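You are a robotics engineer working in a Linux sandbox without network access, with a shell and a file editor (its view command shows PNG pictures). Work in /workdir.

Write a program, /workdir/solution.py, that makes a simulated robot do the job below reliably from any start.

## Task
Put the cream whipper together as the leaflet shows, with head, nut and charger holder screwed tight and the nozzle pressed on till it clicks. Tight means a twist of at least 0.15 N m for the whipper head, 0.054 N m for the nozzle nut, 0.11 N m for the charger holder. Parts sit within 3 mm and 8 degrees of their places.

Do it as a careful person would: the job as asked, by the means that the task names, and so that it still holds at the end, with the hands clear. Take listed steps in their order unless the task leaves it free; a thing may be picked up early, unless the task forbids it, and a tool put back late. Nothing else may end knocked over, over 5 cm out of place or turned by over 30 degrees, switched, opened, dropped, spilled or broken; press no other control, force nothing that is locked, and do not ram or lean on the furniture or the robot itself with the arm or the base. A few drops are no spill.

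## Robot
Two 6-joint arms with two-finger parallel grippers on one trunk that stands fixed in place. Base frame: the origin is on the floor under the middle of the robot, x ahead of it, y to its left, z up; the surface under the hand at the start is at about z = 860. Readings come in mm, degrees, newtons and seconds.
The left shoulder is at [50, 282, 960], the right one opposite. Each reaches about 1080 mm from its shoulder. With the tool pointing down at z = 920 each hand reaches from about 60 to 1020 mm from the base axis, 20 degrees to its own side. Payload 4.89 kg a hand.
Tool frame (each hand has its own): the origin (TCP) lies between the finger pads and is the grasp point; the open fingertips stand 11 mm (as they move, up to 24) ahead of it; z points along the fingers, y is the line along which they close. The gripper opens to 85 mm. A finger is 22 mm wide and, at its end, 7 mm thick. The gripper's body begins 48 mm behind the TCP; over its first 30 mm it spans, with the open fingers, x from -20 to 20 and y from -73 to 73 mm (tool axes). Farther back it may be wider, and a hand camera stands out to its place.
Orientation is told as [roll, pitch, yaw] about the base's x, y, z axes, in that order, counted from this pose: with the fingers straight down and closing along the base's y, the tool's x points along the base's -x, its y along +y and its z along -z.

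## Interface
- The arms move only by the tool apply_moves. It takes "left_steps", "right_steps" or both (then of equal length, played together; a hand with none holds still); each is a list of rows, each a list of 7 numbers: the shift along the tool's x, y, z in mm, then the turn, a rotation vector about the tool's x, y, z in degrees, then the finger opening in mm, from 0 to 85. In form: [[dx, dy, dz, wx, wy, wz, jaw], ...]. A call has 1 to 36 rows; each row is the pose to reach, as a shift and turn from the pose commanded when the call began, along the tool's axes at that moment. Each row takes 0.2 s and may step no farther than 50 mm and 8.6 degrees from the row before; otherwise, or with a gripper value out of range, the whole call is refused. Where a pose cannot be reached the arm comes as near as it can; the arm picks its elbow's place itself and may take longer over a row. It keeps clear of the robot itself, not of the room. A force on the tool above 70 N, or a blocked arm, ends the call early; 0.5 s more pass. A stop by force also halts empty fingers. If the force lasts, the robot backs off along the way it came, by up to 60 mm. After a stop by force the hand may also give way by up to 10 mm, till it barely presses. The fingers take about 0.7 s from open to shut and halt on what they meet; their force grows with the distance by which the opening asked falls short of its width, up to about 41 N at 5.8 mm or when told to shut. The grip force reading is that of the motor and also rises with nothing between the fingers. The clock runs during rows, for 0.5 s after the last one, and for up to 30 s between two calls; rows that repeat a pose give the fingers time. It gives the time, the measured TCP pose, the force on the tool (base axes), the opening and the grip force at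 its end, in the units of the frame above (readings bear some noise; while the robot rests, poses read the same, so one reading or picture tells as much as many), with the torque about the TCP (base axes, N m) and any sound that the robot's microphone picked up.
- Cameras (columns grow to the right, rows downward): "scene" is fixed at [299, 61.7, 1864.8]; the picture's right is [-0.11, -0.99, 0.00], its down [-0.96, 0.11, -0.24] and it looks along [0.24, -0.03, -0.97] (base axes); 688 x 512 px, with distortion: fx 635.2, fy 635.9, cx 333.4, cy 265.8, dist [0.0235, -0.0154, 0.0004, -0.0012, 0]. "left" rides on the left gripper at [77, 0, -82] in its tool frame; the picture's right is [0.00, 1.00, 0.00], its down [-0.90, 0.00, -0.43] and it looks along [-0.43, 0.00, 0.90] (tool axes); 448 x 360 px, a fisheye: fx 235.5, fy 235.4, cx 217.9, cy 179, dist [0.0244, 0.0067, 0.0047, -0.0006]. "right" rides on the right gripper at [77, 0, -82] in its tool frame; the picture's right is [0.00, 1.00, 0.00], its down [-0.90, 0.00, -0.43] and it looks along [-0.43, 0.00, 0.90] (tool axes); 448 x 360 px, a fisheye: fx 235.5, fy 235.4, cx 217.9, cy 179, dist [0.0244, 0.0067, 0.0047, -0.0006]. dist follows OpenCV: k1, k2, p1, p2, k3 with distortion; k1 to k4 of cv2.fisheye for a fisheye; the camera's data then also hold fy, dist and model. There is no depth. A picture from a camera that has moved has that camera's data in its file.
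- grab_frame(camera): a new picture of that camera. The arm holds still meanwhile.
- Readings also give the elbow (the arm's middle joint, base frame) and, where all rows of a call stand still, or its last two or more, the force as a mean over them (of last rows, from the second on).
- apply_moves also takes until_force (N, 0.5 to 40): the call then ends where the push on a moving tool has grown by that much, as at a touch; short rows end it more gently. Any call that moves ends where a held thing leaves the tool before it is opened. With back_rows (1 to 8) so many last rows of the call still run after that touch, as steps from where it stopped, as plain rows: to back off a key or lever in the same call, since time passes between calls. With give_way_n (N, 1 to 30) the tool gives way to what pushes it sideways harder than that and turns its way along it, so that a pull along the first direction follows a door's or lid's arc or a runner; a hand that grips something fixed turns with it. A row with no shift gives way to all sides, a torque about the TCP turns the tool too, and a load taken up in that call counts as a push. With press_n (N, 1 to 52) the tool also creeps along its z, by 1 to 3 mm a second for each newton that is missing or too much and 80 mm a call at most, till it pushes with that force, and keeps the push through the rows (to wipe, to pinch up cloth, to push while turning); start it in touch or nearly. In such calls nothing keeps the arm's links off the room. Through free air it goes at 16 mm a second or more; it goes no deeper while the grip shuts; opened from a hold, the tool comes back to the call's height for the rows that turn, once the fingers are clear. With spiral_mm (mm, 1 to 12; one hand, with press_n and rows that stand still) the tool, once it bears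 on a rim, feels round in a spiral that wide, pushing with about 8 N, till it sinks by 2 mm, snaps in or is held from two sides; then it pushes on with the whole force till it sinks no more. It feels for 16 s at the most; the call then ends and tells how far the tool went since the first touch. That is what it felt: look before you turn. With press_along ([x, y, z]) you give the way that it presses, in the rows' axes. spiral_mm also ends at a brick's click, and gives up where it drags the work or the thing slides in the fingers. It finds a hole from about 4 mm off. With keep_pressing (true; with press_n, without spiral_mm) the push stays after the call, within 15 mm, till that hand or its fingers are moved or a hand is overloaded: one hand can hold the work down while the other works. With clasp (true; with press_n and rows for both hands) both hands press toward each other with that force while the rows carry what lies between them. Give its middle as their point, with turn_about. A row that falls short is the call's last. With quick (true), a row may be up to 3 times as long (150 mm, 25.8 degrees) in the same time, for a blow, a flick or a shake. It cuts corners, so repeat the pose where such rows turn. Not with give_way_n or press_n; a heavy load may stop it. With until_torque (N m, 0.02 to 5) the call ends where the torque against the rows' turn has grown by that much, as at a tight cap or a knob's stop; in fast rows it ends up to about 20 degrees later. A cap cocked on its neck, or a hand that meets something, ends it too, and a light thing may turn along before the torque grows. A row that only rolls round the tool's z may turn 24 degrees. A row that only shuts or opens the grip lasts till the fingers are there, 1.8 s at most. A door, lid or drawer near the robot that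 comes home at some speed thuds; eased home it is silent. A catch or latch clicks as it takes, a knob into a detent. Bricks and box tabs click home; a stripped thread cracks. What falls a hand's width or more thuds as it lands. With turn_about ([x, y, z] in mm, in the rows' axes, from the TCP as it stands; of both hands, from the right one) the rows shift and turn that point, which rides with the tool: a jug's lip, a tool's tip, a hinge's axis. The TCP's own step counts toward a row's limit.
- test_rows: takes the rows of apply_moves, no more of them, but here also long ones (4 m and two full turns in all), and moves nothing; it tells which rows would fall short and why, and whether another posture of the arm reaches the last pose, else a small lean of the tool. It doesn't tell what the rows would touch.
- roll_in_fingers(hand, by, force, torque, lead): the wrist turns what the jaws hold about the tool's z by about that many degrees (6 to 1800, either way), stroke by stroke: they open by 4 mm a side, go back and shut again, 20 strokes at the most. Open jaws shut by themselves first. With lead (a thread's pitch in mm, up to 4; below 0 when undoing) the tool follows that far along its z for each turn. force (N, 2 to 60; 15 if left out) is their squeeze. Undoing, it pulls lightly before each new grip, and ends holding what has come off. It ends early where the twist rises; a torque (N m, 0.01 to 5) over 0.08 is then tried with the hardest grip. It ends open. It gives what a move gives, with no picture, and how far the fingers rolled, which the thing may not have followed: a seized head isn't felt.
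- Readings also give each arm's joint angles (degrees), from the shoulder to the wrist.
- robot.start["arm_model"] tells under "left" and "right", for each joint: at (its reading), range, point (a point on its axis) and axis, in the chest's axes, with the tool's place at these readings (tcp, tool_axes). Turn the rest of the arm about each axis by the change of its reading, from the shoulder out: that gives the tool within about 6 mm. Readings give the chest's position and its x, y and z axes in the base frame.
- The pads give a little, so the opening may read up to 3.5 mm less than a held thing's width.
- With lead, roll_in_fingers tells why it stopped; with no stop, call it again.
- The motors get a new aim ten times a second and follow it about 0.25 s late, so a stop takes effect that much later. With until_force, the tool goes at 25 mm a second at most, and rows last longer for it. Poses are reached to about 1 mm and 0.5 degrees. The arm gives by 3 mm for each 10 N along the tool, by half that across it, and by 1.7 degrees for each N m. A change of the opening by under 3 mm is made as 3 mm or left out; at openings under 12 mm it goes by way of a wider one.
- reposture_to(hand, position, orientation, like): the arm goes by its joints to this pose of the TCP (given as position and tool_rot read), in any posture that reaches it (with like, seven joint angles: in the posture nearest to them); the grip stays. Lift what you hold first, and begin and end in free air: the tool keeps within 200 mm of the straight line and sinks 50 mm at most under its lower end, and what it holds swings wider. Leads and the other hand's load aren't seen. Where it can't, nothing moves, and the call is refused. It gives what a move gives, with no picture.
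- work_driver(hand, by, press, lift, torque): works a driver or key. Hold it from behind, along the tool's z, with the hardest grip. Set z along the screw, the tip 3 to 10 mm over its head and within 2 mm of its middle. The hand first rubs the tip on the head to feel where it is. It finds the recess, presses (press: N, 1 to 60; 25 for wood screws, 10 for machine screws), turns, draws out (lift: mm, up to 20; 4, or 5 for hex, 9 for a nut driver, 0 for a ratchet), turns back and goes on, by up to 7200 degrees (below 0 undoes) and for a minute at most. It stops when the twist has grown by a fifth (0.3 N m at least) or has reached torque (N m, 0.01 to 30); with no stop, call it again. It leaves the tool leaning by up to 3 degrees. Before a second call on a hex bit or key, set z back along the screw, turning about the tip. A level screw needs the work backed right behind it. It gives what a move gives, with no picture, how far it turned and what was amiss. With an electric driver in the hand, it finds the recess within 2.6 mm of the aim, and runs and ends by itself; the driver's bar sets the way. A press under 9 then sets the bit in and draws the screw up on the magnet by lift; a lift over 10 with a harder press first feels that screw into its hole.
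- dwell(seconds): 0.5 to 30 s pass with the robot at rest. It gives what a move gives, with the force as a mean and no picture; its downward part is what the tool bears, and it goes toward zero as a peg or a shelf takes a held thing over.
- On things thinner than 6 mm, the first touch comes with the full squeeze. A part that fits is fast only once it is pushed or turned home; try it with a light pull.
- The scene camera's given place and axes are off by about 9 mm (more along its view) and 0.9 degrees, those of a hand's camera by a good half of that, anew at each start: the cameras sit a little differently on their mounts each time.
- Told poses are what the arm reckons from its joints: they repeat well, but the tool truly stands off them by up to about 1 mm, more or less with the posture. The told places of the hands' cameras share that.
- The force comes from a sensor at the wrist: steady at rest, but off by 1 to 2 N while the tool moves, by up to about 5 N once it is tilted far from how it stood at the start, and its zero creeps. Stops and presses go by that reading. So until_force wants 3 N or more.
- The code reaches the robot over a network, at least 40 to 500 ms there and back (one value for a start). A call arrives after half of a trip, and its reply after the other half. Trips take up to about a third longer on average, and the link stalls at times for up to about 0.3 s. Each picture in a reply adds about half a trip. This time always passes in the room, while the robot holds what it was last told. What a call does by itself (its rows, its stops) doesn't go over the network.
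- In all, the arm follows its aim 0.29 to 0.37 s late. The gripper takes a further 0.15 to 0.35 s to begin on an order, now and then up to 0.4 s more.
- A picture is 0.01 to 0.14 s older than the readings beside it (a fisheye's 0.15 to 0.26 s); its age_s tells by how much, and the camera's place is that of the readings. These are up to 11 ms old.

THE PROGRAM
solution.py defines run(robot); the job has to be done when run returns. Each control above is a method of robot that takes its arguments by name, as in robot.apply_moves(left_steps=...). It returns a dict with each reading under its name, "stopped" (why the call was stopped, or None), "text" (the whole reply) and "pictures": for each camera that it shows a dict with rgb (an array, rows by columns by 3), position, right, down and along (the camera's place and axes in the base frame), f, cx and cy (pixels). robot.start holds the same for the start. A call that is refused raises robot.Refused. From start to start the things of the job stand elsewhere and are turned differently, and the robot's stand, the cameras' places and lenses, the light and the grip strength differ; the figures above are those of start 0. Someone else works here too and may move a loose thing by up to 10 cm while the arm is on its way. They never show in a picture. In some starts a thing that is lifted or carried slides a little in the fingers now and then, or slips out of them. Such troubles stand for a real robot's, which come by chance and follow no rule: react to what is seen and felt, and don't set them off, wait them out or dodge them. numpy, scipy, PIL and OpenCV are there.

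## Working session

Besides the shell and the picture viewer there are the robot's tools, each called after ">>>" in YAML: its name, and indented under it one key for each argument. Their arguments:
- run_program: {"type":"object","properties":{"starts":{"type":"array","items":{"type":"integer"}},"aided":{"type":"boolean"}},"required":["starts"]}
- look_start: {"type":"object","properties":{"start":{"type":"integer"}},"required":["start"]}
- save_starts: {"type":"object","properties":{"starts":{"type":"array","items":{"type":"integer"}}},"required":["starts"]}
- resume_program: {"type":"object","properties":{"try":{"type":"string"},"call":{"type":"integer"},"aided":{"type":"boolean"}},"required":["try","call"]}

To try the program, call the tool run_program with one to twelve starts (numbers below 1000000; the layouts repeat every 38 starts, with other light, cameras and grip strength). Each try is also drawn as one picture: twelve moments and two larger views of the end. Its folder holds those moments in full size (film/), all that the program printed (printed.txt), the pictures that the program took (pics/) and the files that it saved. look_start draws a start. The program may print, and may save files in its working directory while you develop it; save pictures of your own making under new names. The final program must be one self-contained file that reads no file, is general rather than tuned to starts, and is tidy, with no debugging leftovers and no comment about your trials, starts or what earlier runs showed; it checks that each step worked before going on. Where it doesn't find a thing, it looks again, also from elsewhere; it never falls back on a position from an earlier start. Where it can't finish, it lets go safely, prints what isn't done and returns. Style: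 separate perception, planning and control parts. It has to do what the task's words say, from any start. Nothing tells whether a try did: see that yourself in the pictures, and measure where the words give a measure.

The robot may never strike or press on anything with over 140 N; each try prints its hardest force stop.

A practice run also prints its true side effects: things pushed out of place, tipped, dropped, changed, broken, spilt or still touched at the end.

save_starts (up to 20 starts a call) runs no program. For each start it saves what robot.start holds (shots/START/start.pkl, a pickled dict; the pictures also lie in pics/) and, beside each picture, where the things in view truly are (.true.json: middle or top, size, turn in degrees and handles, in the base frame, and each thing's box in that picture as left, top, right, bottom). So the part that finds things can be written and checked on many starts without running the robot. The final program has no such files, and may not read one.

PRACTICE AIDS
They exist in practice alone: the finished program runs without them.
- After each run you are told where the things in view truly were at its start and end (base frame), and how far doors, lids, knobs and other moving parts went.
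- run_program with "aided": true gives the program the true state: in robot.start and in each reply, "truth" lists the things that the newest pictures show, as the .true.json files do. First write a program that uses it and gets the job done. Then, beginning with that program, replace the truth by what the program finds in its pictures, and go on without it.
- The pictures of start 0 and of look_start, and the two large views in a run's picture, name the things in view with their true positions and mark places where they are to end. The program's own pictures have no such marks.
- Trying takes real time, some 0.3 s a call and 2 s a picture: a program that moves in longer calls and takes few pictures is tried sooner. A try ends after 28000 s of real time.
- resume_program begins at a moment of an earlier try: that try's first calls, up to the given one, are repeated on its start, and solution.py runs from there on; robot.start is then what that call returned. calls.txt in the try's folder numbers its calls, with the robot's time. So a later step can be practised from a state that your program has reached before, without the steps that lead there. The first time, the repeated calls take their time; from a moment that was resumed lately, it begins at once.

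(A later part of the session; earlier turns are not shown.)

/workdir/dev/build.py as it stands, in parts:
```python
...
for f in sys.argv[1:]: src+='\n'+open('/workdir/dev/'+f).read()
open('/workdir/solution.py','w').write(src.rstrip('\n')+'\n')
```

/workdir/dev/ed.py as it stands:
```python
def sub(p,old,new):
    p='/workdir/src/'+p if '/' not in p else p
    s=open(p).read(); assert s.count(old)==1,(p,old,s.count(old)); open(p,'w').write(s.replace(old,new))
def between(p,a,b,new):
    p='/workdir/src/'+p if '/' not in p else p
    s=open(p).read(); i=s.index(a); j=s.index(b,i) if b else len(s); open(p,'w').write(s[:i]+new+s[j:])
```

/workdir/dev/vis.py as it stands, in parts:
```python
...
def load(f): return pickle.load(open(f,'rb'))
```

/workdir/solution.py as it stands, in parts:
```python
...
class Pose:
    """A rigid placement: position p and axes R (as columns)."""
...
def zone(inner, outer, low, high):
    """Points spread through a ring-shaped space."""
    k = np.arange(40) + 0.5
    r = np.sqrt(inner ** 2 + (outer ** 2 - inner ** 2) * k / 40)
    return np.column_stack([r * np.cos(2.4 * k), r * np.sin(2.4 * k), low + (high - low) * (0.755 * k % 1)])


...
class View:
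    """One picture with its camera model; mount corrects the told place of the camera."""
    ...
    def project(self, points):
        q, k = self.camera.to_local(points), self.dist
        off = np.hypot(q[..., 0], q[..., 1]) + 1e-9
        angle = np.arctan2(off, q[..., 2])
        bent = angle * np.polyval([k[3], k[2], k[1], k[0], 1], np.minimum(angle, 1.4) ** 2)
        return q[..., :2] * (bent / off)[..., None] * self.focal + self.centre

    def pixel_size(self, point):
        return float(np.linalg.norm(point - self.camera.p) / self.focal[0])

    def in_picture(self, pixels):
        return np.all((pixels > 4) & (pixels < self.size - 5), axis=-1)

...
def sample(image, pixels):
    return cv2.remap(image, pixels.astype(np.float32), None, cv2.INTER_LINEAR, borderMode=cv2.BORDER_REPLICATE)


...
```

>>> run_program:
  starts: [20,21,22,23,24,25,26,27,28,29,30,31]

```text
start 20: the program ran to its end; ended at 1302 s after 574 calls; force stops 0; side effects: none; picture: runs/044_start20/film.png
truly, at the start (base frame, mm): whipper bottle middle [528.0, -98.0, 939.0], turned 38.0 degrees; measuring tube middle [630.0, -128.0, 898.0], turned -131.0 degrees; head gasket middle [536.0, 102.0, 892.0], turned -100.0 degrees; gas charger middle [508.0, 21.0, 904.0], turned -162.0 degrees; whipper head middle [448.0, -217.0, 894.0], turned 179.0 degrees; nozzle nut middle [543.0, -327.0, 881.0], turned 0.0 degrees; piping nozzle middle [582.0, -281.0, 880.0], turned -143.0 degrees; charger holder middle [608.0, -350.0, 886.0], turned -176.0 degrees
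truly, at the end (base frame, mm): whipper bottle middle [530.0, -97.0, 939.0], turned 10.0 degrees; gas charger middle [543.0, -91.0, 1059.0], turned -152.0 degrees; whipper head middle [526.0, -90.0, 1019.0], turned 28.0 degrees; nozzle nut middle [515.0, -105.0, 1040.0], turned -19.0 degrees; piping nozzle middle [515.0, -105.0, 1062.0], turned 14.0 degrees; charger holder middle [542.0, -90.0, 1065.0], turned 68.0 degrees; raclette cheese slice middle [575.0, 481.0, 868.0]; cheese plate middle [613.0, 474.0, 864.0], turned 80.0 degrees
nut: the nut is no longer where it was
nozzle: the nozzle has slipped out
charger: the charger has slipped out
The whipper is put together.

start 21: the program ran to its end; ended at 1308 s after 506 calls; force stops 0; side effects: none; picture: runs/044_start21/film.png
truly, at the start (base frame, mm): whipper bottle middle [578.0, 94.0, 939.0], turned 7.0 degrees; measuring tube middle [417.0, 356.0, 898.0], turned -85.0 degrees; head gasket middle [477.0, 306.0, 892.0], turned -88.0 degrees; gas charger middle [447.0, 7.0, 904.0], turned -21.0 degrees; whipper head middle [601.0, 285.0, 894.0], turned -150.0 degrees; nozzle nut middle [444.0, -50.0, 881.0], turned -152.0 degrees; piping nozzle middle [523.0, -142.0, 880.0], turned 148.0 degrees; charger holder middle [469.0, -137.0, 886.0], turned 56.0 degrees; dairy board middle [536.0, 88.0, 875.0], turned -88.0 degrees; juice glass middle [714.0, 366.0, 903.0], turned 92.0 degrees; juice glass middle [710.0, 466.0, 903.0], turned 92.0 degrees
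truly, at the end (base frame, mm): whipper bottle middle [578.0, 94.0, 939.0], turned 4.0 degrees; whipper head middle [576.0, 102.0, 1019.0], turned 16.0 degrees; nozzle nut middle [562.0, 89.0, 1040.0], turned 165.0 degrees; piping nozzle middle [562.0, 89.0, 1062.0], turned -45.0 degrees; charger holder middle [592.0, 98.0, 1065.0], turned 67.0 degrees
truly, parts that move: fondue fork drawer slides from 0 (shut) to 361 (open) mm: 0 at the start, 0 to 0 on the way, 0 at the end
The whipper is put together.

start 22: the program ran to its end; ended at 1447 s after 539 calls; force stops 0; side effects: none; picture: runs/044_start22/film.png
truly, at the start (base frame, mm): whipper bottle middle [578.0, 37.0, 939.0], turned 80.0 degrees; measuring tube middle [612.0, 176.0, 898.0], turned 121.0 degrees; head gasket middle [485.0, 171.0, 892.0], turned -92.0 degrees; gas charger middle [610.0, -243.0, 904.0], turned 155.0 degrees; whipper head middle [437.0, -14.0, 894.0], turned -44.0 degrees; nozzle nut middle [406.0, -216.0, 881.0], turned 164.0 degrees; piping nozzle middle [444.0, -196.0, 880.0], turned -26.0 degrees; charger holder middle [622.0, -310.0, 886.0], turned 55.0 degrees; dairy board middle [527.0, -50.0, 875.0], turned -92.0 degrees; leaflet middle [768.0, -59.0, 993.0], turned -92.0 degrees; walnut middle [698.0, -362.0, 879.0], turned 141.0 degrees; walnut middle [700.0, -401.0, 880.0], turned 95.0 degrees; walnut middle [749.0, -359.0, 880.0], turned 120.0 degrees; juice glass middle [726.0, 213.0, 903.0], turned 88.0 degrees; walnut middle [736.0, -403.0, 879.0], turned 131.0 degrees; walnut middle [701.0, -440.0, 880.0], turned 110.0 degrees
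truly, at the end (base frame, mm): whipper bottle middle [578.0, 36.0, 939.0], turned 77.0 degrees; whipper head middle [579.0, 28.0, 1019.0], turned -170.0 degrees; nozzle nut middle [595.0, 39.0, 1040.0], turned -57.0 degrees; piping nozzle middle [595.0, 39.0, 1062.0], turned 104.0 degrees; charger holder middle [564.0, 34.0, 1065.0], turned 13.0 degrees; raclette cheese slice middle [470.0, 552.0, 868.0]; cheese plate middle [508.0, 551.0, 864.0], turned 88.0 degrees; raclette cheese slice middle [546.0, 550.0, 868.0]
truly, parts that move: fondue fork drawer slides from 0 (shut) to 361 (open) mm: 0 at the start, 0 to 0 on the way, 0 at the end; linen drawer slides from 0 (shut) to 361 (open) mm: 0 at the start, 0 to 0 on the way, 0 at the end
nut: the nut has slipped out
The whipper is put together.

start 23: the program ran to its end; ended at 1440 s after 595 calls; force stops 0; side effects: none; picture: runs/044_start23/film.png
truly, at the start (base frame, mm): whipper bottle middle [380.0, -180.0, 939.0], turned -109.0 degrees; measuring tube middle [489.0, 37.0, 898.0], turned 118.0 degrees; head gasket middle [401.0, 135.0, 892.0], turned -96.0 degrees; gas charger middle [367.0, 40.0, 904.0], turned -166.0 degrees; whipper head middle [335.0, -49.0, 894.0], turned -169.0 degrees; nozzle nut middle [432.0, -253.0, 881.0], turned 160.0 degrees; piping nozzle middle [494.0, -304.0, 880.0], turned 54.0 degrees; charger holder middle [348.0, -330.0, 886.0], turned -100.0 degrees; walnut middle [588.0, -414.0, 879.0], turned 137.0 degrees; walnut middle [587.0, -453.0, 880.0], turned 91.0 degrees; walnut middle [639.0, -414.0, 880.0], turned 116.0 degrees; leaflet middle [680.0, -116.0, 993.0], turned -96.0 degrees; walnut middle [623.0, -457.0, 879.0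], turned 127.0 degrees; walnut middle [586.0, -492.0, 880.0], turned 106.0 degrees; nut tray middle [632.0, -453.0, 875.0], turned 84.0 degrees; walnut middle [674.0, -417.0, 879.0], turned 109.0 degrees
truly, at the end (base frame, mm): whipper bottle middle [380.0, -180.0, 939.0], turned -118.0 degrees; gas charger middle [390.0, -171.0, 1059.0], turned -168.0 degrees; whipper head middle [374.0, -174.0, 1019.0], turned 41.0 degrees; nozzle nut middle [367.0, -191.0, 1040.0], turned 86.0 degrees; piping nozzle middle [367.0, -191.0, 1062.0], turned -93.0 degrees; charger holder middle [390.0, -171.0, 1065.0], turned 57.0 degrees; raclette cheese slice middle [427.0, 515.0, 868.0]; cheese plate middle [465.0, 511.0, 864.0], turned 84.0 degrees; raclette cheese slice middle [502.0, 507.0, 868.0]; walnut middle [587.0, -453.0, 880.0], turned 91.0 degrees; walnut middle [586.0, -492.0, 880.0], turned 106.0 degrees; walnut middle [588.0, -414.0, 879.0], turned 137.0 degrees; walnut middle [618.0, -495.0, 879.0], turned 100.0 degrees; raclette pan middle [607.0, 466.0, 871.0], turned -6.0 degrees; walnut middle [623.0, -457.0, 879.0], turned 127.0 degrees; fondue warmer heat dial middle [516.0, 706.0, 890.0], turned to 0.0 degrees (shut 0.0, open 90.0)
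truly, parts that move: fondue warmer heat dial turns from 0 (shut) to 90 (open) degrees: 0 at the start, 0 to 0 on the way, 0 at the end
nozzle: the nozzle has slipped out
holder: the holder has slipped out
The whipper is put together.

start 24: the program ran to its end; ended at 1140 s after 514 calls; force stops 0; side effects: none; picture: runs/044_start24/film.png
truly, at the start (base frame, mm): whipper bottle middle [537.0, -54.0, 939.0], turned -6.0 degrees; measuring tube middle [639.0, 238.0, 898.0], turned -54.0 degrees; head gasket middle [544.0, 206.0, 892.0], turned -89.0 degrees; gas charger middle [700.0, -174.0, 904.0], turned -44.0 degrees; whipper head middle [639.0, 123.0, 894.0], turned -104.0 degrees; nozzle nut middle [486.0, 132.0, 881.0], turned 94.0 degrees; piping nozzle middle [467.0, -82.0, 880.0], turned 44.0 degrees; charger holder middle [595.0, -146.0, 886.0], turned -47.0 degrees; juice glass middle [783.0, 260.0, 903.0], turned 91.0 degrees; dairy board middle [598.0, -13.0, 875.0], turned -89.0 degrees; juice glass middle [782.0, 360.0, 903.0], turned 91.0 degrees
truly, at the end (base frame, mm): whipper bottle middle [538.0, -50.0, 939.0], turned -11.0 degrees; gas charger middle [546.0, -38.0, 1059.0], turned 16.0 degrees; whipper head middle [531.0, -46.0, 1019.0], turned 58.0 degrees; nozzle nut middle [529.0, -64.0, 1040.0], turned -57.0 degrees; piping nozzle middle [529.0, -64.0, 1062.0], turned -99.0 degrees; charger holder middle [546.0, -38.0, 1065.0], turned 88.0 degrees; raclette cheese slice middle [510.0, 586.0, 868.0]; cheese plate middle [548.0, 586.0, 864.0], turned 91.0 degrees; raclette cheese slice middle [586.0, 587.0, 868.0]
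truly, parts that move: fondue fork drawer slides from 0 (shut) to 361 (open) mm: 0 at the start, 0 to 0 on the way, 0 at the end
nozzle: the nozzle is not under the fingers
nut: the nut has slipped out
The whipper is put together.

start 25: the program ran to its end; ended at 1457 s after 569 calls; force stops 0; side effects: none; picture: runs/044_start25/film.png
truly, at the start (base frame, mm): whipper bottle middle [483.0, -144.0, 939.0], turned -178.0 degrees; measuring tube middle [465.0, -273.0, 898.0], turned -48.0 degrees; head gasket middle [407.0, 49.0, 892.0], turned -103.0 degrees; gas charger middle [337.0, -154.0, 904.0], turned 67.0 degrees; whipper head middle [523.0, 16.0, 894.0], turned -37.0 degrees; nozzle nut middle [374.0, -343.0, 881.0], turned 87.0 degrees; piping nozzle middle [347.0, -96.0, 880.0], turned 43.0 degrees; charger holder middle [307.0, -208.0, 886.0], turned -42.0 degrees; leaflet middle [641.0, -232.0, 993.0], turned -103.0 degrees; dairy board middle [405.0, -177.0, 875.0], turned -103.0 degrees; walnut middle [513.0, -516.0, 879.0], turned 130.0 degrees; walnut middle [564.0, -523.0, 880.0], turned 109.0 degrees; walnut middle [507.0, -555.0, 880.0], turned 84.0 degrees; walnut middle [598.0, -530.0, 879.0], turned 102.0 degrees; walnut middle [543.0, -563.0, 879.0], turned 120.0 degrees; nut tray middle [552.0, -560.0, 875.0], turned 77.0 degrees
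truly, at the end (base frame, mm): whipper bottle middle [483.0, -146.0, 939.0], turned 177.0 degrees; whipper head middle [491.0, -147.0, 1019.0], turned -93.0 degrees; nozzle nut middle [484.0, -129.0, 1040.0], turned 71.0 degrees; piping nozzle middle [484.0, -129.0, 1062.0], turned -2.0 degrees; charger holder middle [482.0, -160.0, 1065.0], turned 119.0 degrees; raclette cheese slice middle [466.0, 425.0, 868.0]; walnut middle [513.0, -516.0, 879.0], turned 130.0 degrees; cheese plate middle [503.0, 416.0, 864.0], turned 77.0 degrees; walnut middle [507.0, -555.0, 880.0], turned 84.0 degrees; walnut middle [502.0, -593.0, 880.0], turned 99.0 degrees; raclette cheese slice middle [540.0, 408.0, 868.0]; walnut middle [564.0, -523.0, 880.0], turned 109.0 degrees; walnut middle [533.0, -601.0, 879.0], turned 93.0 degrees; nut tray middle [552.0, -560.0, 875.0], turned 77.0 degrees; fondue warmer heat dial middle [578.0, 603.0, 890.0], turned to 0.0 degrees (shut 0.0, open 90.0); walnut middle [598.0, -530.0, 879.0], turned 102.0 degrees
truly, parts that move: fondue warmer heat dial turns from 0 (shut) to 90 (open) degrees: 0 at the start, 0 to 0 on the way, 0 at the end
nut: the nut has slipped out
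charger: the charger has slipped out
The whipper is put together.

start 26: the program ran to its end; ended at 1188 s after 521 calls; force stops 0; side effects: none; picture: runs/044_start26/film.png
truly, at the start (base frame, mm): whipper bottle middle [600.0, 110.0, 939.0], turned 142.0 degrees; measuring tube middle [613.0, 209.0, 898.0], turned 96.0 degrees; head gasket middle [469.0, 338.0, 892.0], turned -84.0 degrees; gas charger middle [577.0, 309.0, 904.0], turned 100.0 degrees; whipper head middle [569.0, 377.0, 894.0], turned -167.0 degrees; nozzle nut middle [470.0, -51.0, 881.0], turned -168.0 degrees; piping nozzle middle [440.0, -104.0, 880.0], turned -164.0 degrees; charger holder middle [644.0, 0.0, 886.0], turned 144.0 degrees; juice glass middle [691.0, 513.0, 903.0], turned 96.0 degrees; juice glass middle [702.0, 414.0, 903.0], turned 96.0 degrees; dairy board middle [542.0, 125.0, 875.0], turned -84.0 degrees; orange half middle [807.0, 516.0, 892.0], turned 96.0 degrees; orange half middle [816.0, 431.0, 892.0], turned 96.0 degrees; orange half middle [797.0, 600.0, 892.0], turned 96.0 degrees; breakfast board middle [808.0, 504.0, 867.0], turned 96.0 degrees
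truly, at the end (base frame, mm): whipper bottle middle [606.0, 110.0, 939.0], turned 138.0 degrees; whipper head middle [603.0, 117.0, 1019.0], turned 23.0 degrees; nozzle nut middle [590.0, 103.0, 1040.0], turned 138.0 degrees; piping nozzle middle [590.0, 103.0, 1062.0], turned -152.0 degrees; charger holder middle [619.0, 115.0, 1065.0], turned 50.0 degrees; cheese plate middle [438.0, 717.0, 864.0], turned 96.0 degrees
truly, parts that move: fondue fork drawer slides from 0 (shut) to 361 (open) mm: 0 at the start, 0 to 0 on the way, 0 at the end; linen drawer slides from 0 (shut) to 361 (open) mm: 0 at the start, 0 to 0 on the way, 0 at the end
tube: the tube is no longer where it was
The whipper is put together.

start 27: the program ran to its end; ended at 1138 s after 522 calls; force stops 0; side effects: none; picture: runs/044_start27/film.png
truly, at the start (base frame, mm): whipper bottle middle [494.0, 173.0, 939.0], turned -35.0 degrees; measuring tube middle [367.0, 268.0, 898.0], turned 145.0 degrees; head gasket middle [422.0, 355.0, 892.0], turned -79.0 degrees; gas charger middle [524.0, -111.0, 904.0], turned -25.0 degrees; whipper head middle [513.0, 362.0, 894.0], turned -21.0 degrees; nozzle nut middle [608.0, -28.0, 881.0], turned 129.0 degrees; piping nozzle middle [384.0, 151.0, 880.0], turned 96.0 degrees; charger holder middle [548.0, -35.0, 886.0], turned 29.0 degrees; dairy board middle [515.0, 149.0, 875.0], turned -79.0 degrees; raclette cheese slice middle [332.0, 708.0, 868.0]; cheese plate middle [370.0, 715.0, 864.0], turned 101.0 degrees; raclette cheese slice middle [407.0, 723.0, 868.0]; leaflet middle [762.0, 181.0, 993.0], turned -79.0 degrees; juice glass middle [640.0, 534.0, 903.0], turned 101.0 degrees
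truly, at the end (base frame, mm): whipper bottle middle [493.0, 173.0, 939.0], turned -40.0 degrees; whipper head middle [495.0, 166.0, 1019.0], turned -163.0 degrees; nozzle nut middle [509.0, 178.0, 1040.0], turned -53.0 degrees; piping nozzle middle [509.0, 178.0, 1062.0], turned -94.0 degrees; charger holder middle [480.0, 169.0, 1065.0], turned 3.0 degrees; cheese plate middle [370.0, 715.0, 864.0], turned 101.0 degrees; juice glass middle [640.0, 534.0, 903.0], turned 101.0 degrees; juice glass middle [659.0, 436.0, 903.0], turned 101.0 degrees
The whipper is put together.

start 28: the program ran to its end; ended at 1523 s after 700 calls; force stops 0; side effects: none; picture: runs/044_start28/film.png
truly, at the start (base frame, mm): whipper bottle middle [506.0, -143.0, 939.0], turned 15.0 degrees; measuring tube middle [608.0, 102.0, 898.0], turned -140.0 degrees; head gasket middle [536.0, 91.0, 892.0], turned -97.0 degrees; gas charger middle [405.0, -333.0, 904.0], turned -81.0 degrees; whipper head middle [496.0, -14.0, 894.0], turned -141.0 degrees; nozzle nut middle [539.0, -238.0, 881.0], turned 10.0 degrees; piping nozzle middle [436.0, -136.0, 880.0], turned 177.0 degrees; charger holder middle [530.0, -324.0, 886.0], turned -178.0 degrees; walnut middle [702.0, -448.0, 879.0], turned 136.0 degrees; dairy board middle [557.0, -134.0, 875.0], turned -97.0 degrees; walnut middle [700.0, -487.0, 880.0], turned 89.0 degrees; walnut middle [698.0, -526.0, 880.0], turned 105.0 degrees; walnut middle [753.0, -449.0, 880.0], turned 114.0 degrees; walnut middle [735.0, -492.0, 879.0], turned 125.0 degrees; leaflet middle [800.0, -152.0, 993.0], turned -97.0 degrees
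truly, at the end (base frame, mm): whipper bottle middle [506.0, -142.0, 939.0], turned 8.0 degrees; whipper head middle [500.0, -136.0, 1019.0], turned 47.0 degrees; nozzle nut middle [494.0, -154.0, 1040.0], turned -110.0 degrees; piping nozzle middle [494.0, -154.0, 1062.0], turned -163.0 degrees; charger holder middle [515.0, -132.0, 1065.0], turned -177.0 degrees; raclette cheese slice middle [562.0, 484.0, 868.0]; cheese plate middle [599.0, 479.0, 864.0], turned 83.0 degrees
truly, parts that move: fondue fork drawer slides from 0 (shut) to 361 (open) mm: 0 at the start, 0 to 0 on the way, 0 at the end
nozzle: the nozzle has slipped out
charger: the charger has slipped out
holder: the holder has slipped out
holder: the holder has slipped out
The whipper is put together.

start 29: the program ran to its end; ended at 1259 s after 503 calls; force stops 0; side effects: none; picture: runs/044_start29/film.png
truly, at the start (base frame, mm): whipper bottle middle [582.0, -83.0, 939.0], turned 176.0 degrees; measuring tube middle [515.0, 193.0, 898.0], turned 82.0 degrees; head gasket middle [585.0, 167.0, 892.0], turned -98.0 degrees; gas charger middle [645.0, -288.0, 904.0], turned -135.0 degrees; whipper head middle [690.0, 203.0, 894.0], turned 6.0 degrees; nozzle nut middle [697.0, -25.0, 881.0], turned 151.0 degrees; piping nozzle middle [628.0, -325.0, 880.0], turned -62.0 degrees; charger holder middle [493.0, -258.0, 886.0], turned -135.0 degrees; dairy board middle [602.0, -58.0, 875.0], turned -98.0 degrees
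truly, at the end (base frame, mm): whipper bottle middle [582.0, -87.0, 939.0], turned 174.0 degrees; gas charger middle [568.0, -89.0, 1059.0], turned -123.0 degrees; whipper head middle [583.0, -95.0, 1019.0], turned -169.0 degrees; nozzle nut middle [598.0, -84.0, 1040.0], turned -125.0 degrees; piping nozzle middle [598.0, -84.0, 1062.0], turned 159.0 degrees; charger holder middle [568.0, -89.0, 1065.0], turned 44.0 degrees
The whipper is put together.

start 30: the program ran to its end; ended at 1197 s after 491 calls; force stops 0; side effects: none; picture: runs/044_start30/film.png
truly, at the start (base frame, mm): whipper bottle middle [600.0, 69.0, 939.0], turned -108.0 degrees; measuring tube middle [578.0, 354.0, 898.0], turned 53.0 degrees; head gasket middle [467.0, 323.0, 892.0], turned -81.0 degrees; gas charger middle [652.0, -58.0, 904.0], turned 91.0 degrees; whipper head middle [464.0, 152.0, 894.0], turned 26.0 degrees; nozzle nut middle [613.0, 185.0, 881.0], turned 129.0 degrees; piping nozzle middle [483.0, -107.0, 880.0], turned -6.0 degrees; charger holder middle [484.0, 70.0, 886.0], turned -101.0 degrees; juice glass middle [695.0, 427.0, 903.0], turned 99.0 degrees; juice glass middle [679.0, 526.0, 903.0], turned 99.0 degrees; orange half middle [807.0, 450.0, 892.0], turned 99.0 degrees; leaflet middle [788.0, 169.0, 993.0], turned -81.0 degrees; orange half middle [794.0, 534.0, 892.0], turned 99.0 degrees
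truly, at the end (base frame, mm): whipper bottle middle [600.0, 66.0, 939.0], turned -107.0 degrees; whipper head middle [602.0, 59.0, 1019.0], turned -161.0 degrees; nozzle nut middle [616.0, 72.0, 1040.0], turned -133.0 degrees; piping nozzle middle [616.0, 72.0, 1062.0], turned -16.0 degrees; charger holder middle [586.0, 62.0, 1065.0], turned -18.0 degrees
truly, parts that move: linen drawer slides from 0 (shut) to 361 (open) mm: 0 at the start, 0 to 0 on the way, 0 at the end
The whipper is put together.

start 31: the program ran to its end; ended at 1382 s after 545 calls; force stops 0; side effects: none; picture: runs/044_start31/film.png
truly, at the start (base frame, mm): whipper bottle middle [615.0, -35.0, 939.0], turned -117.0 degrees; measuring tube middle [477.0, 22.0, 898.0], turned -154.0 degrees; head gasket middle [534.0, 222.0, 892.0], turned -93.0 degrees; gas charger middle [494.0, 166.0, 904.0], turned 106.0 degrees; whipper head middle [622.0, 266.0, 894.0], turned 125.0 degrees; nozzle nut middle [652.0, -174.0, 881.0], turned 149.0 degrees; piping nozzle middle [641.0, -252.0, 880.0], turned -15.0 degrees; charger holder middle [546.0, -267.0, 886.0], turned -149.0 degrees; dairy board middle [571.0, -1.0, 875.0], turned -93.0 degrees; juice glass middle [788.0, 262.0, 903.0], turned 87.0 degrees; juice glass middle [794.0, 362.0, 903.0], turned 87.0 degrees; leaflet middle [826.0, -10.0, 993.0], turned -93.0 degrees
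truly, at the end (base frame, mm): whipper bottle middle [619.0, -34.0, 939.0], turned -135.0 degrees; gas charger middle [634.0, -34.0, 1059.0], turned 116.0 degrees; whipper head middle [619.0, -25.0, 1019.0], turned -1.0 degrees; nozzle nut middle [602.0, -33.0, 1040.0], turned 127.0 degrees; piping nozzle middle [602.0, -33.0, 1062.0], turned 73.0 degrees; charger holder middle [633.0, -34.0, 1065.0], turned 47.0 degrees; raclette cheese slice middle [538.0, 606.0, 868.0]; cheese plate middle [576.0, 604.0, 864.0], turned 87.0 degrees
nozzle: the nozzle has slipped out
The whipper is put together.
```

```bash
cd /workdir; ls runs/044_start28 runs/044_start28/film; ls runs/044_start28/pics | tail -8; ls runs/044_start28/pics | wc -l
```

```text
runs/044_start28:
calls.txt
film
film.png
pics
printed.txt
solution.py

runs/044_start28/film:
00_0s.png
01_38s.png
02_104s.png
03_179s.png
04_254s.png
05_368s.png
06_518s.png
07_712s.png
08_926s.png
09_1145s.png
10_1345s.png
11_1523s.png
706_right.json
706_right.png
709_right.json
709_right.png
737_right.json
737_right.png
739_right.json
739_right.png
300
```

View /workdir/runs/044_start28/film.png

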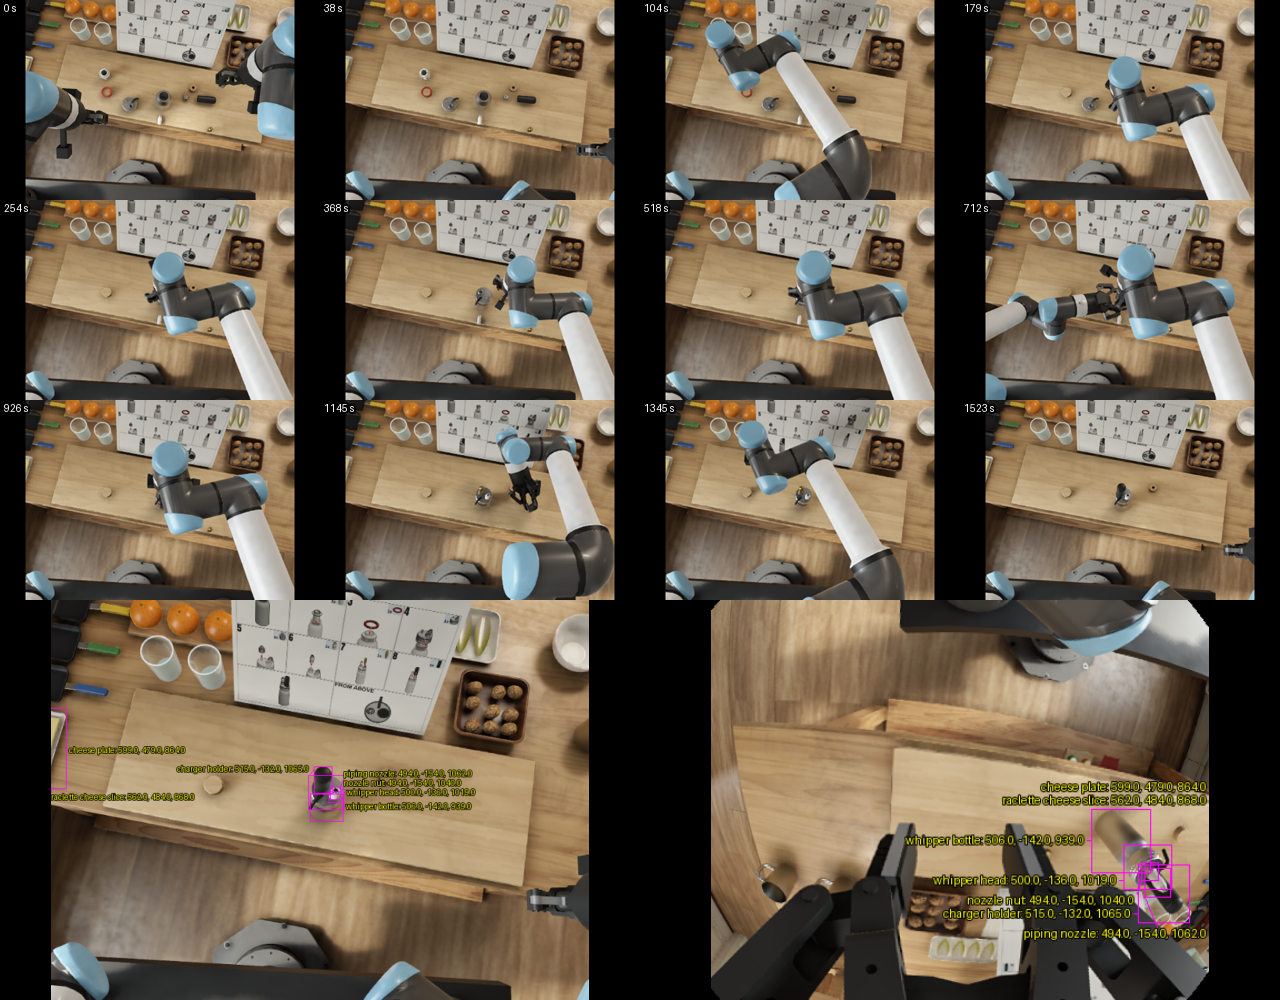

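```bash
cd /workdir && cat > dev/hidden.py <<'E'
import sys,glob,json
exec(open('/workdir/solution.py').read())
run_,ends=sys.argv[1],eval(sys.argv[2]); tiles=[]
for n,(b,h) in ends.items():
    P=[np.array([*b,1011.]),np.array([*h,1070.])]; last=[None,None]; row=[]
    for f in sorted(glob.glob(f'runs/{run_}_start{n}/pics/*t.json')):
        d=json.load(open(f)); d['rgb']=cv2.imread(f[:-4]+'png')[:,:,::-1].copy()
        if np.linalg.norm(np.array(d['position'])-P[0])>290: continue
        v=View(d,np.zeros(6),Pose(),70)
        for k,(col,pts) in enumerate((('red',zone(16,22,0,0)),('gold',zone(0,6,-15,15)))):
            px=v.project(P[k]+pts)
            if v.in_picture(px).all() and sample(v.colours[col],px[None]).mean()>.4: last[k]=(f,v)
    for k,(f,v) in enumerate(last):
        c=v.project(P[k]-Z*10*k); s=200/(95/v.pixel_size(P[k]))
        im=cv2.warpAffine(v.rgb[:,:,::-1].copy(),np.array([[s,0,100-c[0]*s],[0,s,100-c[1]*s]]),(200,200),flags=cv2.INTER_CUBIC)
        cv2.putText(im,f"{n}:{f.split('/')[-1][:3]}",(3,14),0,.5,(0,255,255)); row.append(im)
    e=cv2.imread(sorted(glob.glob(f'runs/{run_}_start{n}/film/*.png'))[-1]); row.append(cv2.resize(e,(269,200),interpolation=cv2.INTER_AREA)); tiles.append(np.hstack(row))
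cv2.imwrite('/tmp/hidden.png',np.vstack([np.hstack(tiles[i:i+2]) for i in range(0,len(tiles),2)]))
E
python3 dev/hidden.py 044 "{20:((530,-97),(542,-90)),21:((578,94),(592,98)),22:((578,36),(564,34)),23:((380,-180),(390,-171)),24:((537,-53),(546,-38)),25:((483,-145),(482,-160)),26:((602,110),(619,115)),27:((493,173),(480,169)),28:((506,-142),(515,-132)),29:((582,-84),(568,-89)),30:((600,68),(586,62)),31:((616,-34),(633,-34))}"
```

```text
Traceback (most recent call last):
  File "/workdir/dev/hidden.py", line 13, in <module>
    for k,(f,v) in enumerate(last):
          ^^^^^
TypeError: cannot unpack non-iterable NoneType object
```

View /tmp/hidden.png

```text
The path /tmp/hidden.png does not exist. Please provide a valid path.
```

```bash
cd /workdir && python3 - <<'E'
exec(open('dev/ed.py').read())
sub('dev/hidden.py',"sample(v.colours[col],px[None]).mean()>.4","sample(cv2.dilate(v.colours[col],np.ones((25,25),np.uint8)),px[None]).mean()>.6")
sub('dev/hidden.py',"    for k,(f,v) in enumerate(last):\n","    for k,x in enumerate(last):\n        if x is None: print('none',n,k); row.append(np.zeros((200,200,3),np.uint8)); continue\n        f,v=x\n")
E
python3 dev/hidden.py 044 "{20:((530,-97),(542,-90)),21:((578,94),(592,98)),22:((578,36),(564,34)),23:((380,-180),(390,-171)),24:((537,-53),(546,-38)),25:((483,-145),(482,-160)),26:((602,110),(619,115)),27:((493,173),(480,169)),28:((506,-142),(515,-132)),29:((582,-84),(568,-89)),30:((600,68),(586,62)),31:((616,-34),(633,-34))}"
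```

```text
(no output)
```

View /tmp/hidden.png

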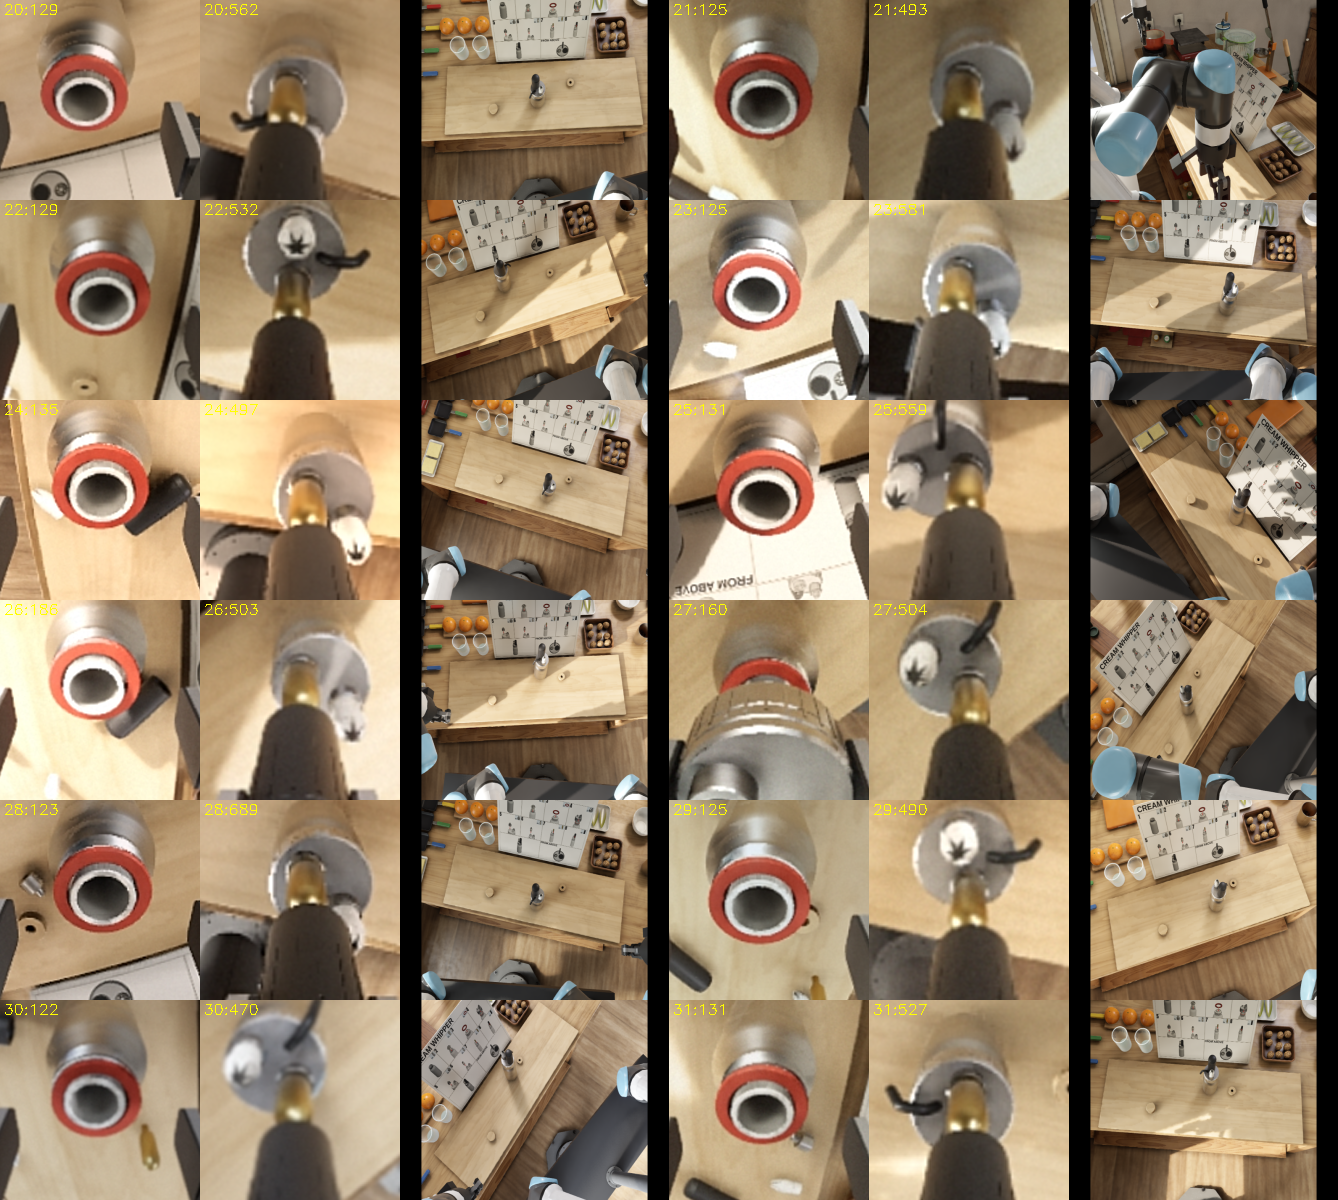

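>>> run_program:
  starts: [32,33,34,35,36,37]

```text
start 32: the program ran to its end; ended at 1378 s after 640 calls; force stops 0; side effects: none; picture: runs/045_start32/film.png
truly, at the start (base frame, mm): whipper bottle middle [459.0, -36.0, 939.0], turned 137.0 degrees; measuring tube middle [366.0, 11.0, 898.0], turned 2.0 degrees; head gasket middle [399.0, 213.0, 892.0], turned -89.0 degrees; gas charger middle [543.0, -232.0, 904.0], turned -68.0 degrees; whipper head middle [522.0, 185.0, 894.0], turned -103.0 degrees; nozzle nut middle [333.0, -87.0, 881.0], turned 24.0 degrees; piping nozzle middle [430.0, -241.0, 880.0], turned 93.0 degrees; charger holder middle [384.0, -220.0, 886.0], turned 3.0 degrees; juice glass middle [637.0, 269.0, 903.0], turned 91.0 degrees; dairy board middle [454.0, -6.0, 875.0], turned -89.0 degrees; leaflet middle [696.0, 0.0, 993.0], turned -89.0 degrees; juice glass middle [635.0, 368.0, 903.0], turned 91.0 degrees
truly, at the end (base frame, mm): whipper bottle middle [462.0, -36.0, 939.0], turned 132.0 degrees; gas charger middle [473.0, -28.0, 1059.0], turned -35.0 degrees; whipper head middle [457.0, -29.0, 1019.0], turned 34.0 degrees; nozzle nut middle [448.0, -45.0, 1040.0], turned -30.0 degrees; piping nozzle middle [448.0, -45.0, 1062.0], turned -79.0 degrees; charger holder middle [474.0, -28.0, 1065.0], turned -131.0 degrees; raclette cheese slice middle [361.0, 592.0, 868.0]; cheese plate middle [399.0, 593.0, 864.0], turned 91.0 degrees; raclette cheese slice middle [437.0, 594.0, 868.0]; raclette pan middle [546.0, 568.0, 871.0], turned 1.0 degrees; juice glass middle [635.0, 368.0, 903.0], turned 91.0 degrees
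charger: the charger has slipped out
holder: the holder has slipped out
holder: the holder did not sit right
The whipper is put together.

start 33: the program ran to its end; ended at 1058 s after 486 calls; force stops 0; side effects: none; picture: runs/045_start33/film.png
truly, at the start (base frame, mm): whipper bottle middle [425.0, 201.0, 939.0], turned 79.0 degrees; measuring tube middle [424.0, -26.0, 898.0], turned -134.0 degrees; head gasket middle [412.0, 305.0, 892.0], turned -86.0 degrees; gas charger middle [476.0, -179.0, 904.0], turned 174.0 degrees; whipper head middle [556.0, 240.0, 894.0], turned 29.0 degrees; nozzle nut middle [375.0, -164.0, 881.0], turned 45.0 degrees; piping nozzle middle [604.0, -167.0, 880.0], turned 139.0 degrees; charger holder middle [517.0, -89.0, 886.0], turned -129.0 degrees; dairy board middle [477.0, 89.0, 875.0], turned -86.0 degrees; juice glass middle [641.0, 471.0, 903.0], turned 94.0 degrees; juice glass middle [648.0, 372.0, 903.0], turned 94.0 degrees; raclette pan middle [544.0, 666.0, 871.0], turned 4.0 degrees; raclette cheese slice middle [434.0, 688.0, 868.0]; cheese plate middle [396.0, 685.0, 864.0], turned 94.0 degrees; leaflet middle [719.0, 106.0, 993.0], turned -86.0 degrees; raclette cheese slice middle [358.0, 682.0, 868.0]
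truly, at the end (base frame, mm): whipper bottle middle [421.0, 201.0, 939.0], turned 77.0 degrees; whipper head middle [426.0, 195.0, 1019.0], turned -145.0 degrees; nozzle nut middle [435.0, 211.0, 1040.0], turned 40.0 degrees; piping nozzle middle [435.0, 211.0, 1062.0], turned 55.0 degrees; charger holder middle [410.0, 194.0, 1065.0], turned -10.0 degrees; raclette cheese slice middle [358.0, 682.0, 868.0]; cheese plate middle [396.0, 685.0, 864.0], turned 94.0 degrees; raclette cheese slice middle [434.0, 688.0, 868.0]; juice glass middle [641.0, 471.0, 903.0], turned 94.0 degrees; juice glass middle [648.0, 372.0, 903.0], turned 94.0 degrees
The whipper is put together.

start 34: the program ran to its end; ended at 116 s after 64 calls; force stops 0; side effects: none; picture: runs/045_start34/film.png
truly, at the start (base frame, mm): whipper bottle middle [601.0, -271.0, 939.0], turned 93.0 degrees; measuring tube middle [484.0, -283.0, 898.0], turned 179.0 degrees; head gasket middle [573.0, 33.0, 892.0], turned -102.0 degrees; gas charger middle [590.0, -439.0, 904.0], turned 77.0 degrees; whipper head middle [628.0, -73.0, 894.0], turned 157.0 degrees; nozzle nut middle [404.0, -394.0, 881.0], turned 160.0 degrees; piping nozzle middle [512.0, -35.0, 880.0], turned 107.0 degrees; charger holder middle [485.0, -148.0, 886.0], turned -138.0 degrees; dairy board middle [575.0, -193.0, 875.0], turned -102.0 degrees
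truly, at the end (base frame, mm): whipper bottle middle [601.0, -271.0, 939.0], turned 93.0 degrees; measuring tube middle [484.0, -283.0, 898.0], turned 179.0 degrees; head gasket middle [573.0, 33.0, 892.0], turned -102.0 degrees; gas charger middle [590.0, -439.0, 904.0], turned 77.0 degrees; whipper head middle [628.0, -73.0, 894.0], turned 157.0 degrees; nozzle nut middle [404.0, -394.0, 881.0], turned 160.0 degrees; piping nozzle middle [512.0, -35.0, 880.0], turned 107.0 degrees; charger holder middle [485.0, -148.0, 886.0], turned -138.0 degrees; raclette cheese slice middle [627.0, 410.0, 868.0]
Stopped: the bottle is not to be seen. Not fitted: tube, gasket, head, nut, nozzle, charger, holder.

start 35: the program ran to its end; ended at 1386 s after 550 calls; force stops 0; side effects: none; picture: runs/045_start35/film.png
truly, at the start (base frame, mm): whipper bottle middle [467.0, -178.0, 939.0], turned -30.0 degrees; measuring tube middle [542.0, 104.0, 898.0], turned -77.0 degrees; head gasket middle [416.0, 110.0, 892.0], turned -99.0 degrees; gas charger middle [462.0, -402.0, 904.0], turned -9.0 degrees; whipper head middle [353.0, -9.0, 894.0], turned 39.0 degrees; nozzle nut middle [359.0, -305.0, 881.0], turned -13.0 degrees; piping nozzle middle [328.0, -371.0, 880.0], turned -79.0 degrees; charger holder middle [275.0, -302.0, 886.0], turned 104.0 degrees; dairy board middle [432.0, -115.0, 875.0], turned -99.0 degrees; leaflet middle [671.0, -152.0, 993.0], turned -99.0 degrees; juice glass middle [661.0, 123.0, 903.0], turned 81.0 degrees; walnut middle [565.0, -445.0, 879.0], turned 134.0 degrees; walnut middle [562.0, -484.0, 880.0], turned 88.0 degrees; walnut middle [616.0, -448.0, 880.0], turned 113.0 degrees; juice glass middle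 [676.0, 222.0, 903.0], turned 81.0 degrees; walnut middle [598.0, -490.0, 879.0], turned 124.0 degrees
truly, at the end (base frame, mm): whipper bottle middle [468.0, -178.0, 939.0], turned -31.0 degrees; measuring tube middle [467.0, -179.0, 991.0], turned -44.0 degrees; head gasket middle [468.0, -178.0, 1011.0], turned -128.0 degrees; gas charger middle [459.0, -189.0, 1059.0], turned 64.0 degrees; whipper head middle [474.0, -183.0, 1019.0], turned -131.0 degrees; nozzle nut middle [479.0, -165.0, 1040.0], turned -70.0 degrees; piping nozzle middle [479.0, -165.0, 1062.0], turned 44.0 degrees; charger holder middle [459.0, -189.0, 1065.0], turned 108.0 degrees; raclette cheese slice middle [446.0, 490.0, 868.0]; cheese plate middle [483.0, 484.0, 864.0], turned 81.0 degrees; raclette cheese slice middle [521.0, 478.0, 868.0]; walnut middle [562.0, -484.0, 880.0], turned 88.0 degrees; walnut middle [565.0, -445.0, 879.0], turned 134.0 degrees; walnut middle [560.0, -523.0, 880.0], turned 104.0 degrees; walnut middle [598.0, -490.0, 879.0], turned 124.0 degrees; walnut middle [592.0, -528.0, 879.0], turned 97.0 degrees
truly, parts that move: fondue warmer heat dial turns from 0 (shut) to 90 (open) degrees: 0 at the start, 0 to 0 on the way, 0 at the end
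gasket: the gasket is not on the whipper
The whipper is put together.

start 36: the program ran to its end; ended at 1256 s after 557 calls; force stops 0; side effects: none; picture: runs/045_start36/film.png
truly, at the start (base frame, mm): whipper bottle middle [434.0, -157.0, 939.0], turned -85.0 degrees; measuring tube middle [457.0, -288.0, 898.0], turned 157.0 degrees; head gasket middle [473.0, 72.0, 892.0], turned -99.0 degrees; gas charger middle [445.0, -337.0, 904.0], turned 152.0 degrees; whipper head middle [604.0, 80.0, 894.0], turned 109.0 degrees; nozzle nut middle [426.0, -86.0, 881.0], turned 53.0 degrees; piping nozzle middle [314.0, -382.0, 880.0], turned 79.0 degrees; charger holder middle [367.0, -87.0, 886.0], turned -158.0 degrees; walnut middle [616.0, -498.0, 879.0], turned 134.0 degrees; walnut middle [613.0, -537.0, 880.0], turned 87.0 degrees; walnut middle [667.0, -501.0, 880.0], turned 112.0 degrees; walnut middle [648.0, -543.0, 879.0], turned 123.0 degrees; walnut middle [609.0, -576.0, 880.0], turned 103.0 degrees; walnut middle [702.0, -506.0, 879.0], turned 106.0 degrees; nut tray middle [657.0, -540.0, 875.0], turned 80.0 degrees; walnut middle [641.0, -581.0, 879.0], turned 96.0 degrees
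truly, at the end (base frame, mm): whipper bottle middle [432.0, -155.0, 939.0], turned -100.0 degrees; measuring tube middle [432.0, -155.0, 991.0], turned 157.0 degrees; head gasket middle [431.0, -155.0, 1011.0], turned -155.0 degrees; gas charger middle [437.0, -142.0, 1059.0], turned -121.0 degrees; whipper head middle [424.0, -153.0, 1019.0], turned 72.0 degrees; nozzle nut middle [427.0, -172.0, 1040.0], turned 43.0 degrees; piping nozzle middle [427.0, -172.0, 1062.0], turned 2.0 degrees; charger holder middle [436.0, -142.0, 1065.0], turned 115.0 degrees; raclette cheese slice middle [512.0, 439.0, 868.0]; cheese plate middle [549.0, 432.0, 864.0], turned 80.0 degrees; raclette cheese slice middle [586.0, 426.0, 868.0]; walnut middle [616.0, -498.0, 879.0], turned 134.0 degrees; walnut middle [613.0, -537.0, 880.0], turned 87.0 degrees; walnut middle [609.0, -576.0, 880.0], turned 103.0 degrees
truly, parts that move: fondue fork drawer slides from 0 (shut) to 361 (open) mm: 0 at the start, 0 to 0 on the way, 0 at the end
The whipper is put together.

start 37: the program ran to its end; ended at 804 s after 342 calls; force stops 0; side effects: none; picture: runs/045_start37/film.png
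truly, at the start (base frame, mm): whipper bottle middle [522.0, 49.0, 939.0], turned 161.0 degrees; measuring tube middle [503.0, -111.0, 898.0], turned 13.0 degrees; head gasket middle [427.0, 195.0, 892.0], turned -101.0 degrees; gas charger middle [453.0, 111.0, 904.0], turned 31.0 degrees; whipper head middle [336.0, 75.0, 894.0], turned -12.0 degrees; nozzle nut middle [522.0, -12.0, 881.0], turned 93.0 degrees; piping nozzle middle [309.0, -127.0, 880.0], turned 147.0 degrees; charger holder middle [305.0, -60.0, 886.0], turned -44.0 degrees; juice glass middle [680.0, 216.0, 903.0], turned 79.0 degrees; juice glass middle [699.0, 314.0, 903.0], turned 79.0 degrees; dairy board middle [435.0, -30.0, 875.0], turned -101.0 degrees; raclette cheese slice middle [554.0, 577.0, 868.0]; raclette cheese slice middle [479.0, 591.0, 868.0]; leaflet middle [679.0, -59.0, 993.0], turned -101.0 degrees; cheese plate middle [517.0, 584.0, 864.0], turned 79.0 degrees; raclette pan middle [655.0, 528.0, 871.0], turned -11.0 degrees
truly, at the end (base frame, mm): whipper bottle middle [521.0, 51.0, 939.0], turned 156.0 degrees; gas charger middle [453.0, 111.0, 904.0], turned 31.0 degrees; whipper head middle [522.0, 43.0, 1019.0], turned -175.0 degrees; nozzle nut middle [536.0, -8.0, 881.0], turned 29.0 degrees; piping nozzle middle [310.0, -126.0, 880.0], turned 59.0 degrees; charger holder middle [308.0, -64.0, 886.0], turned -54.0 degrees; raclette cheese slice middle [479.0, 591.0, 868.0]; walnut middle [553.0, -425.0, 880.0], turned 101.0 degrees; walnut middle [558.0, -387.0, 880.0], turned 86.0 degrees; hazelnut cup middle [530.0, -615.0, 898.0], turned -131.0 degrees; cheese plate middle [517.0, 584.0, 864.0], turned 79.0 degrees; walnut middle [562.0, -348.0, 879.0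], turned 132.0 degrees; walnut middle [585.0, -431.0, 879.0], turned 95.0 degrees; raclette cheese slice middle [554.0, 577.0, 868.0]; walnut middle [593.0, -394.0, 879.0], turned 122.0 degrees; nut tray middle [602.0, -391.0, 875.0], turned 79.0 degrees
truly, parts that move: fondue fork drawer slides from 0 (shut) to 361 (open) mm: 0 at the start, 0 to 0 on the way, 0 at the end
nut: the nut has slipped out
nut: no hand gets at the nut
nut: no hand gets at the nut
nut: no hand gets at the nut
nut: no hand gets at the nut
nut: no hand gets at the nut
nut: no hand gets at the nut
nut: no hand gets at the nut
nut: no hand gets at the nut
nut: the nut is not on the whipper
nut: no hand gets at the nut
nut: no hand gets at the nut
Stopped: the nut could not be fitted. Not fitted: nut, nozzle, charger, holder.
```

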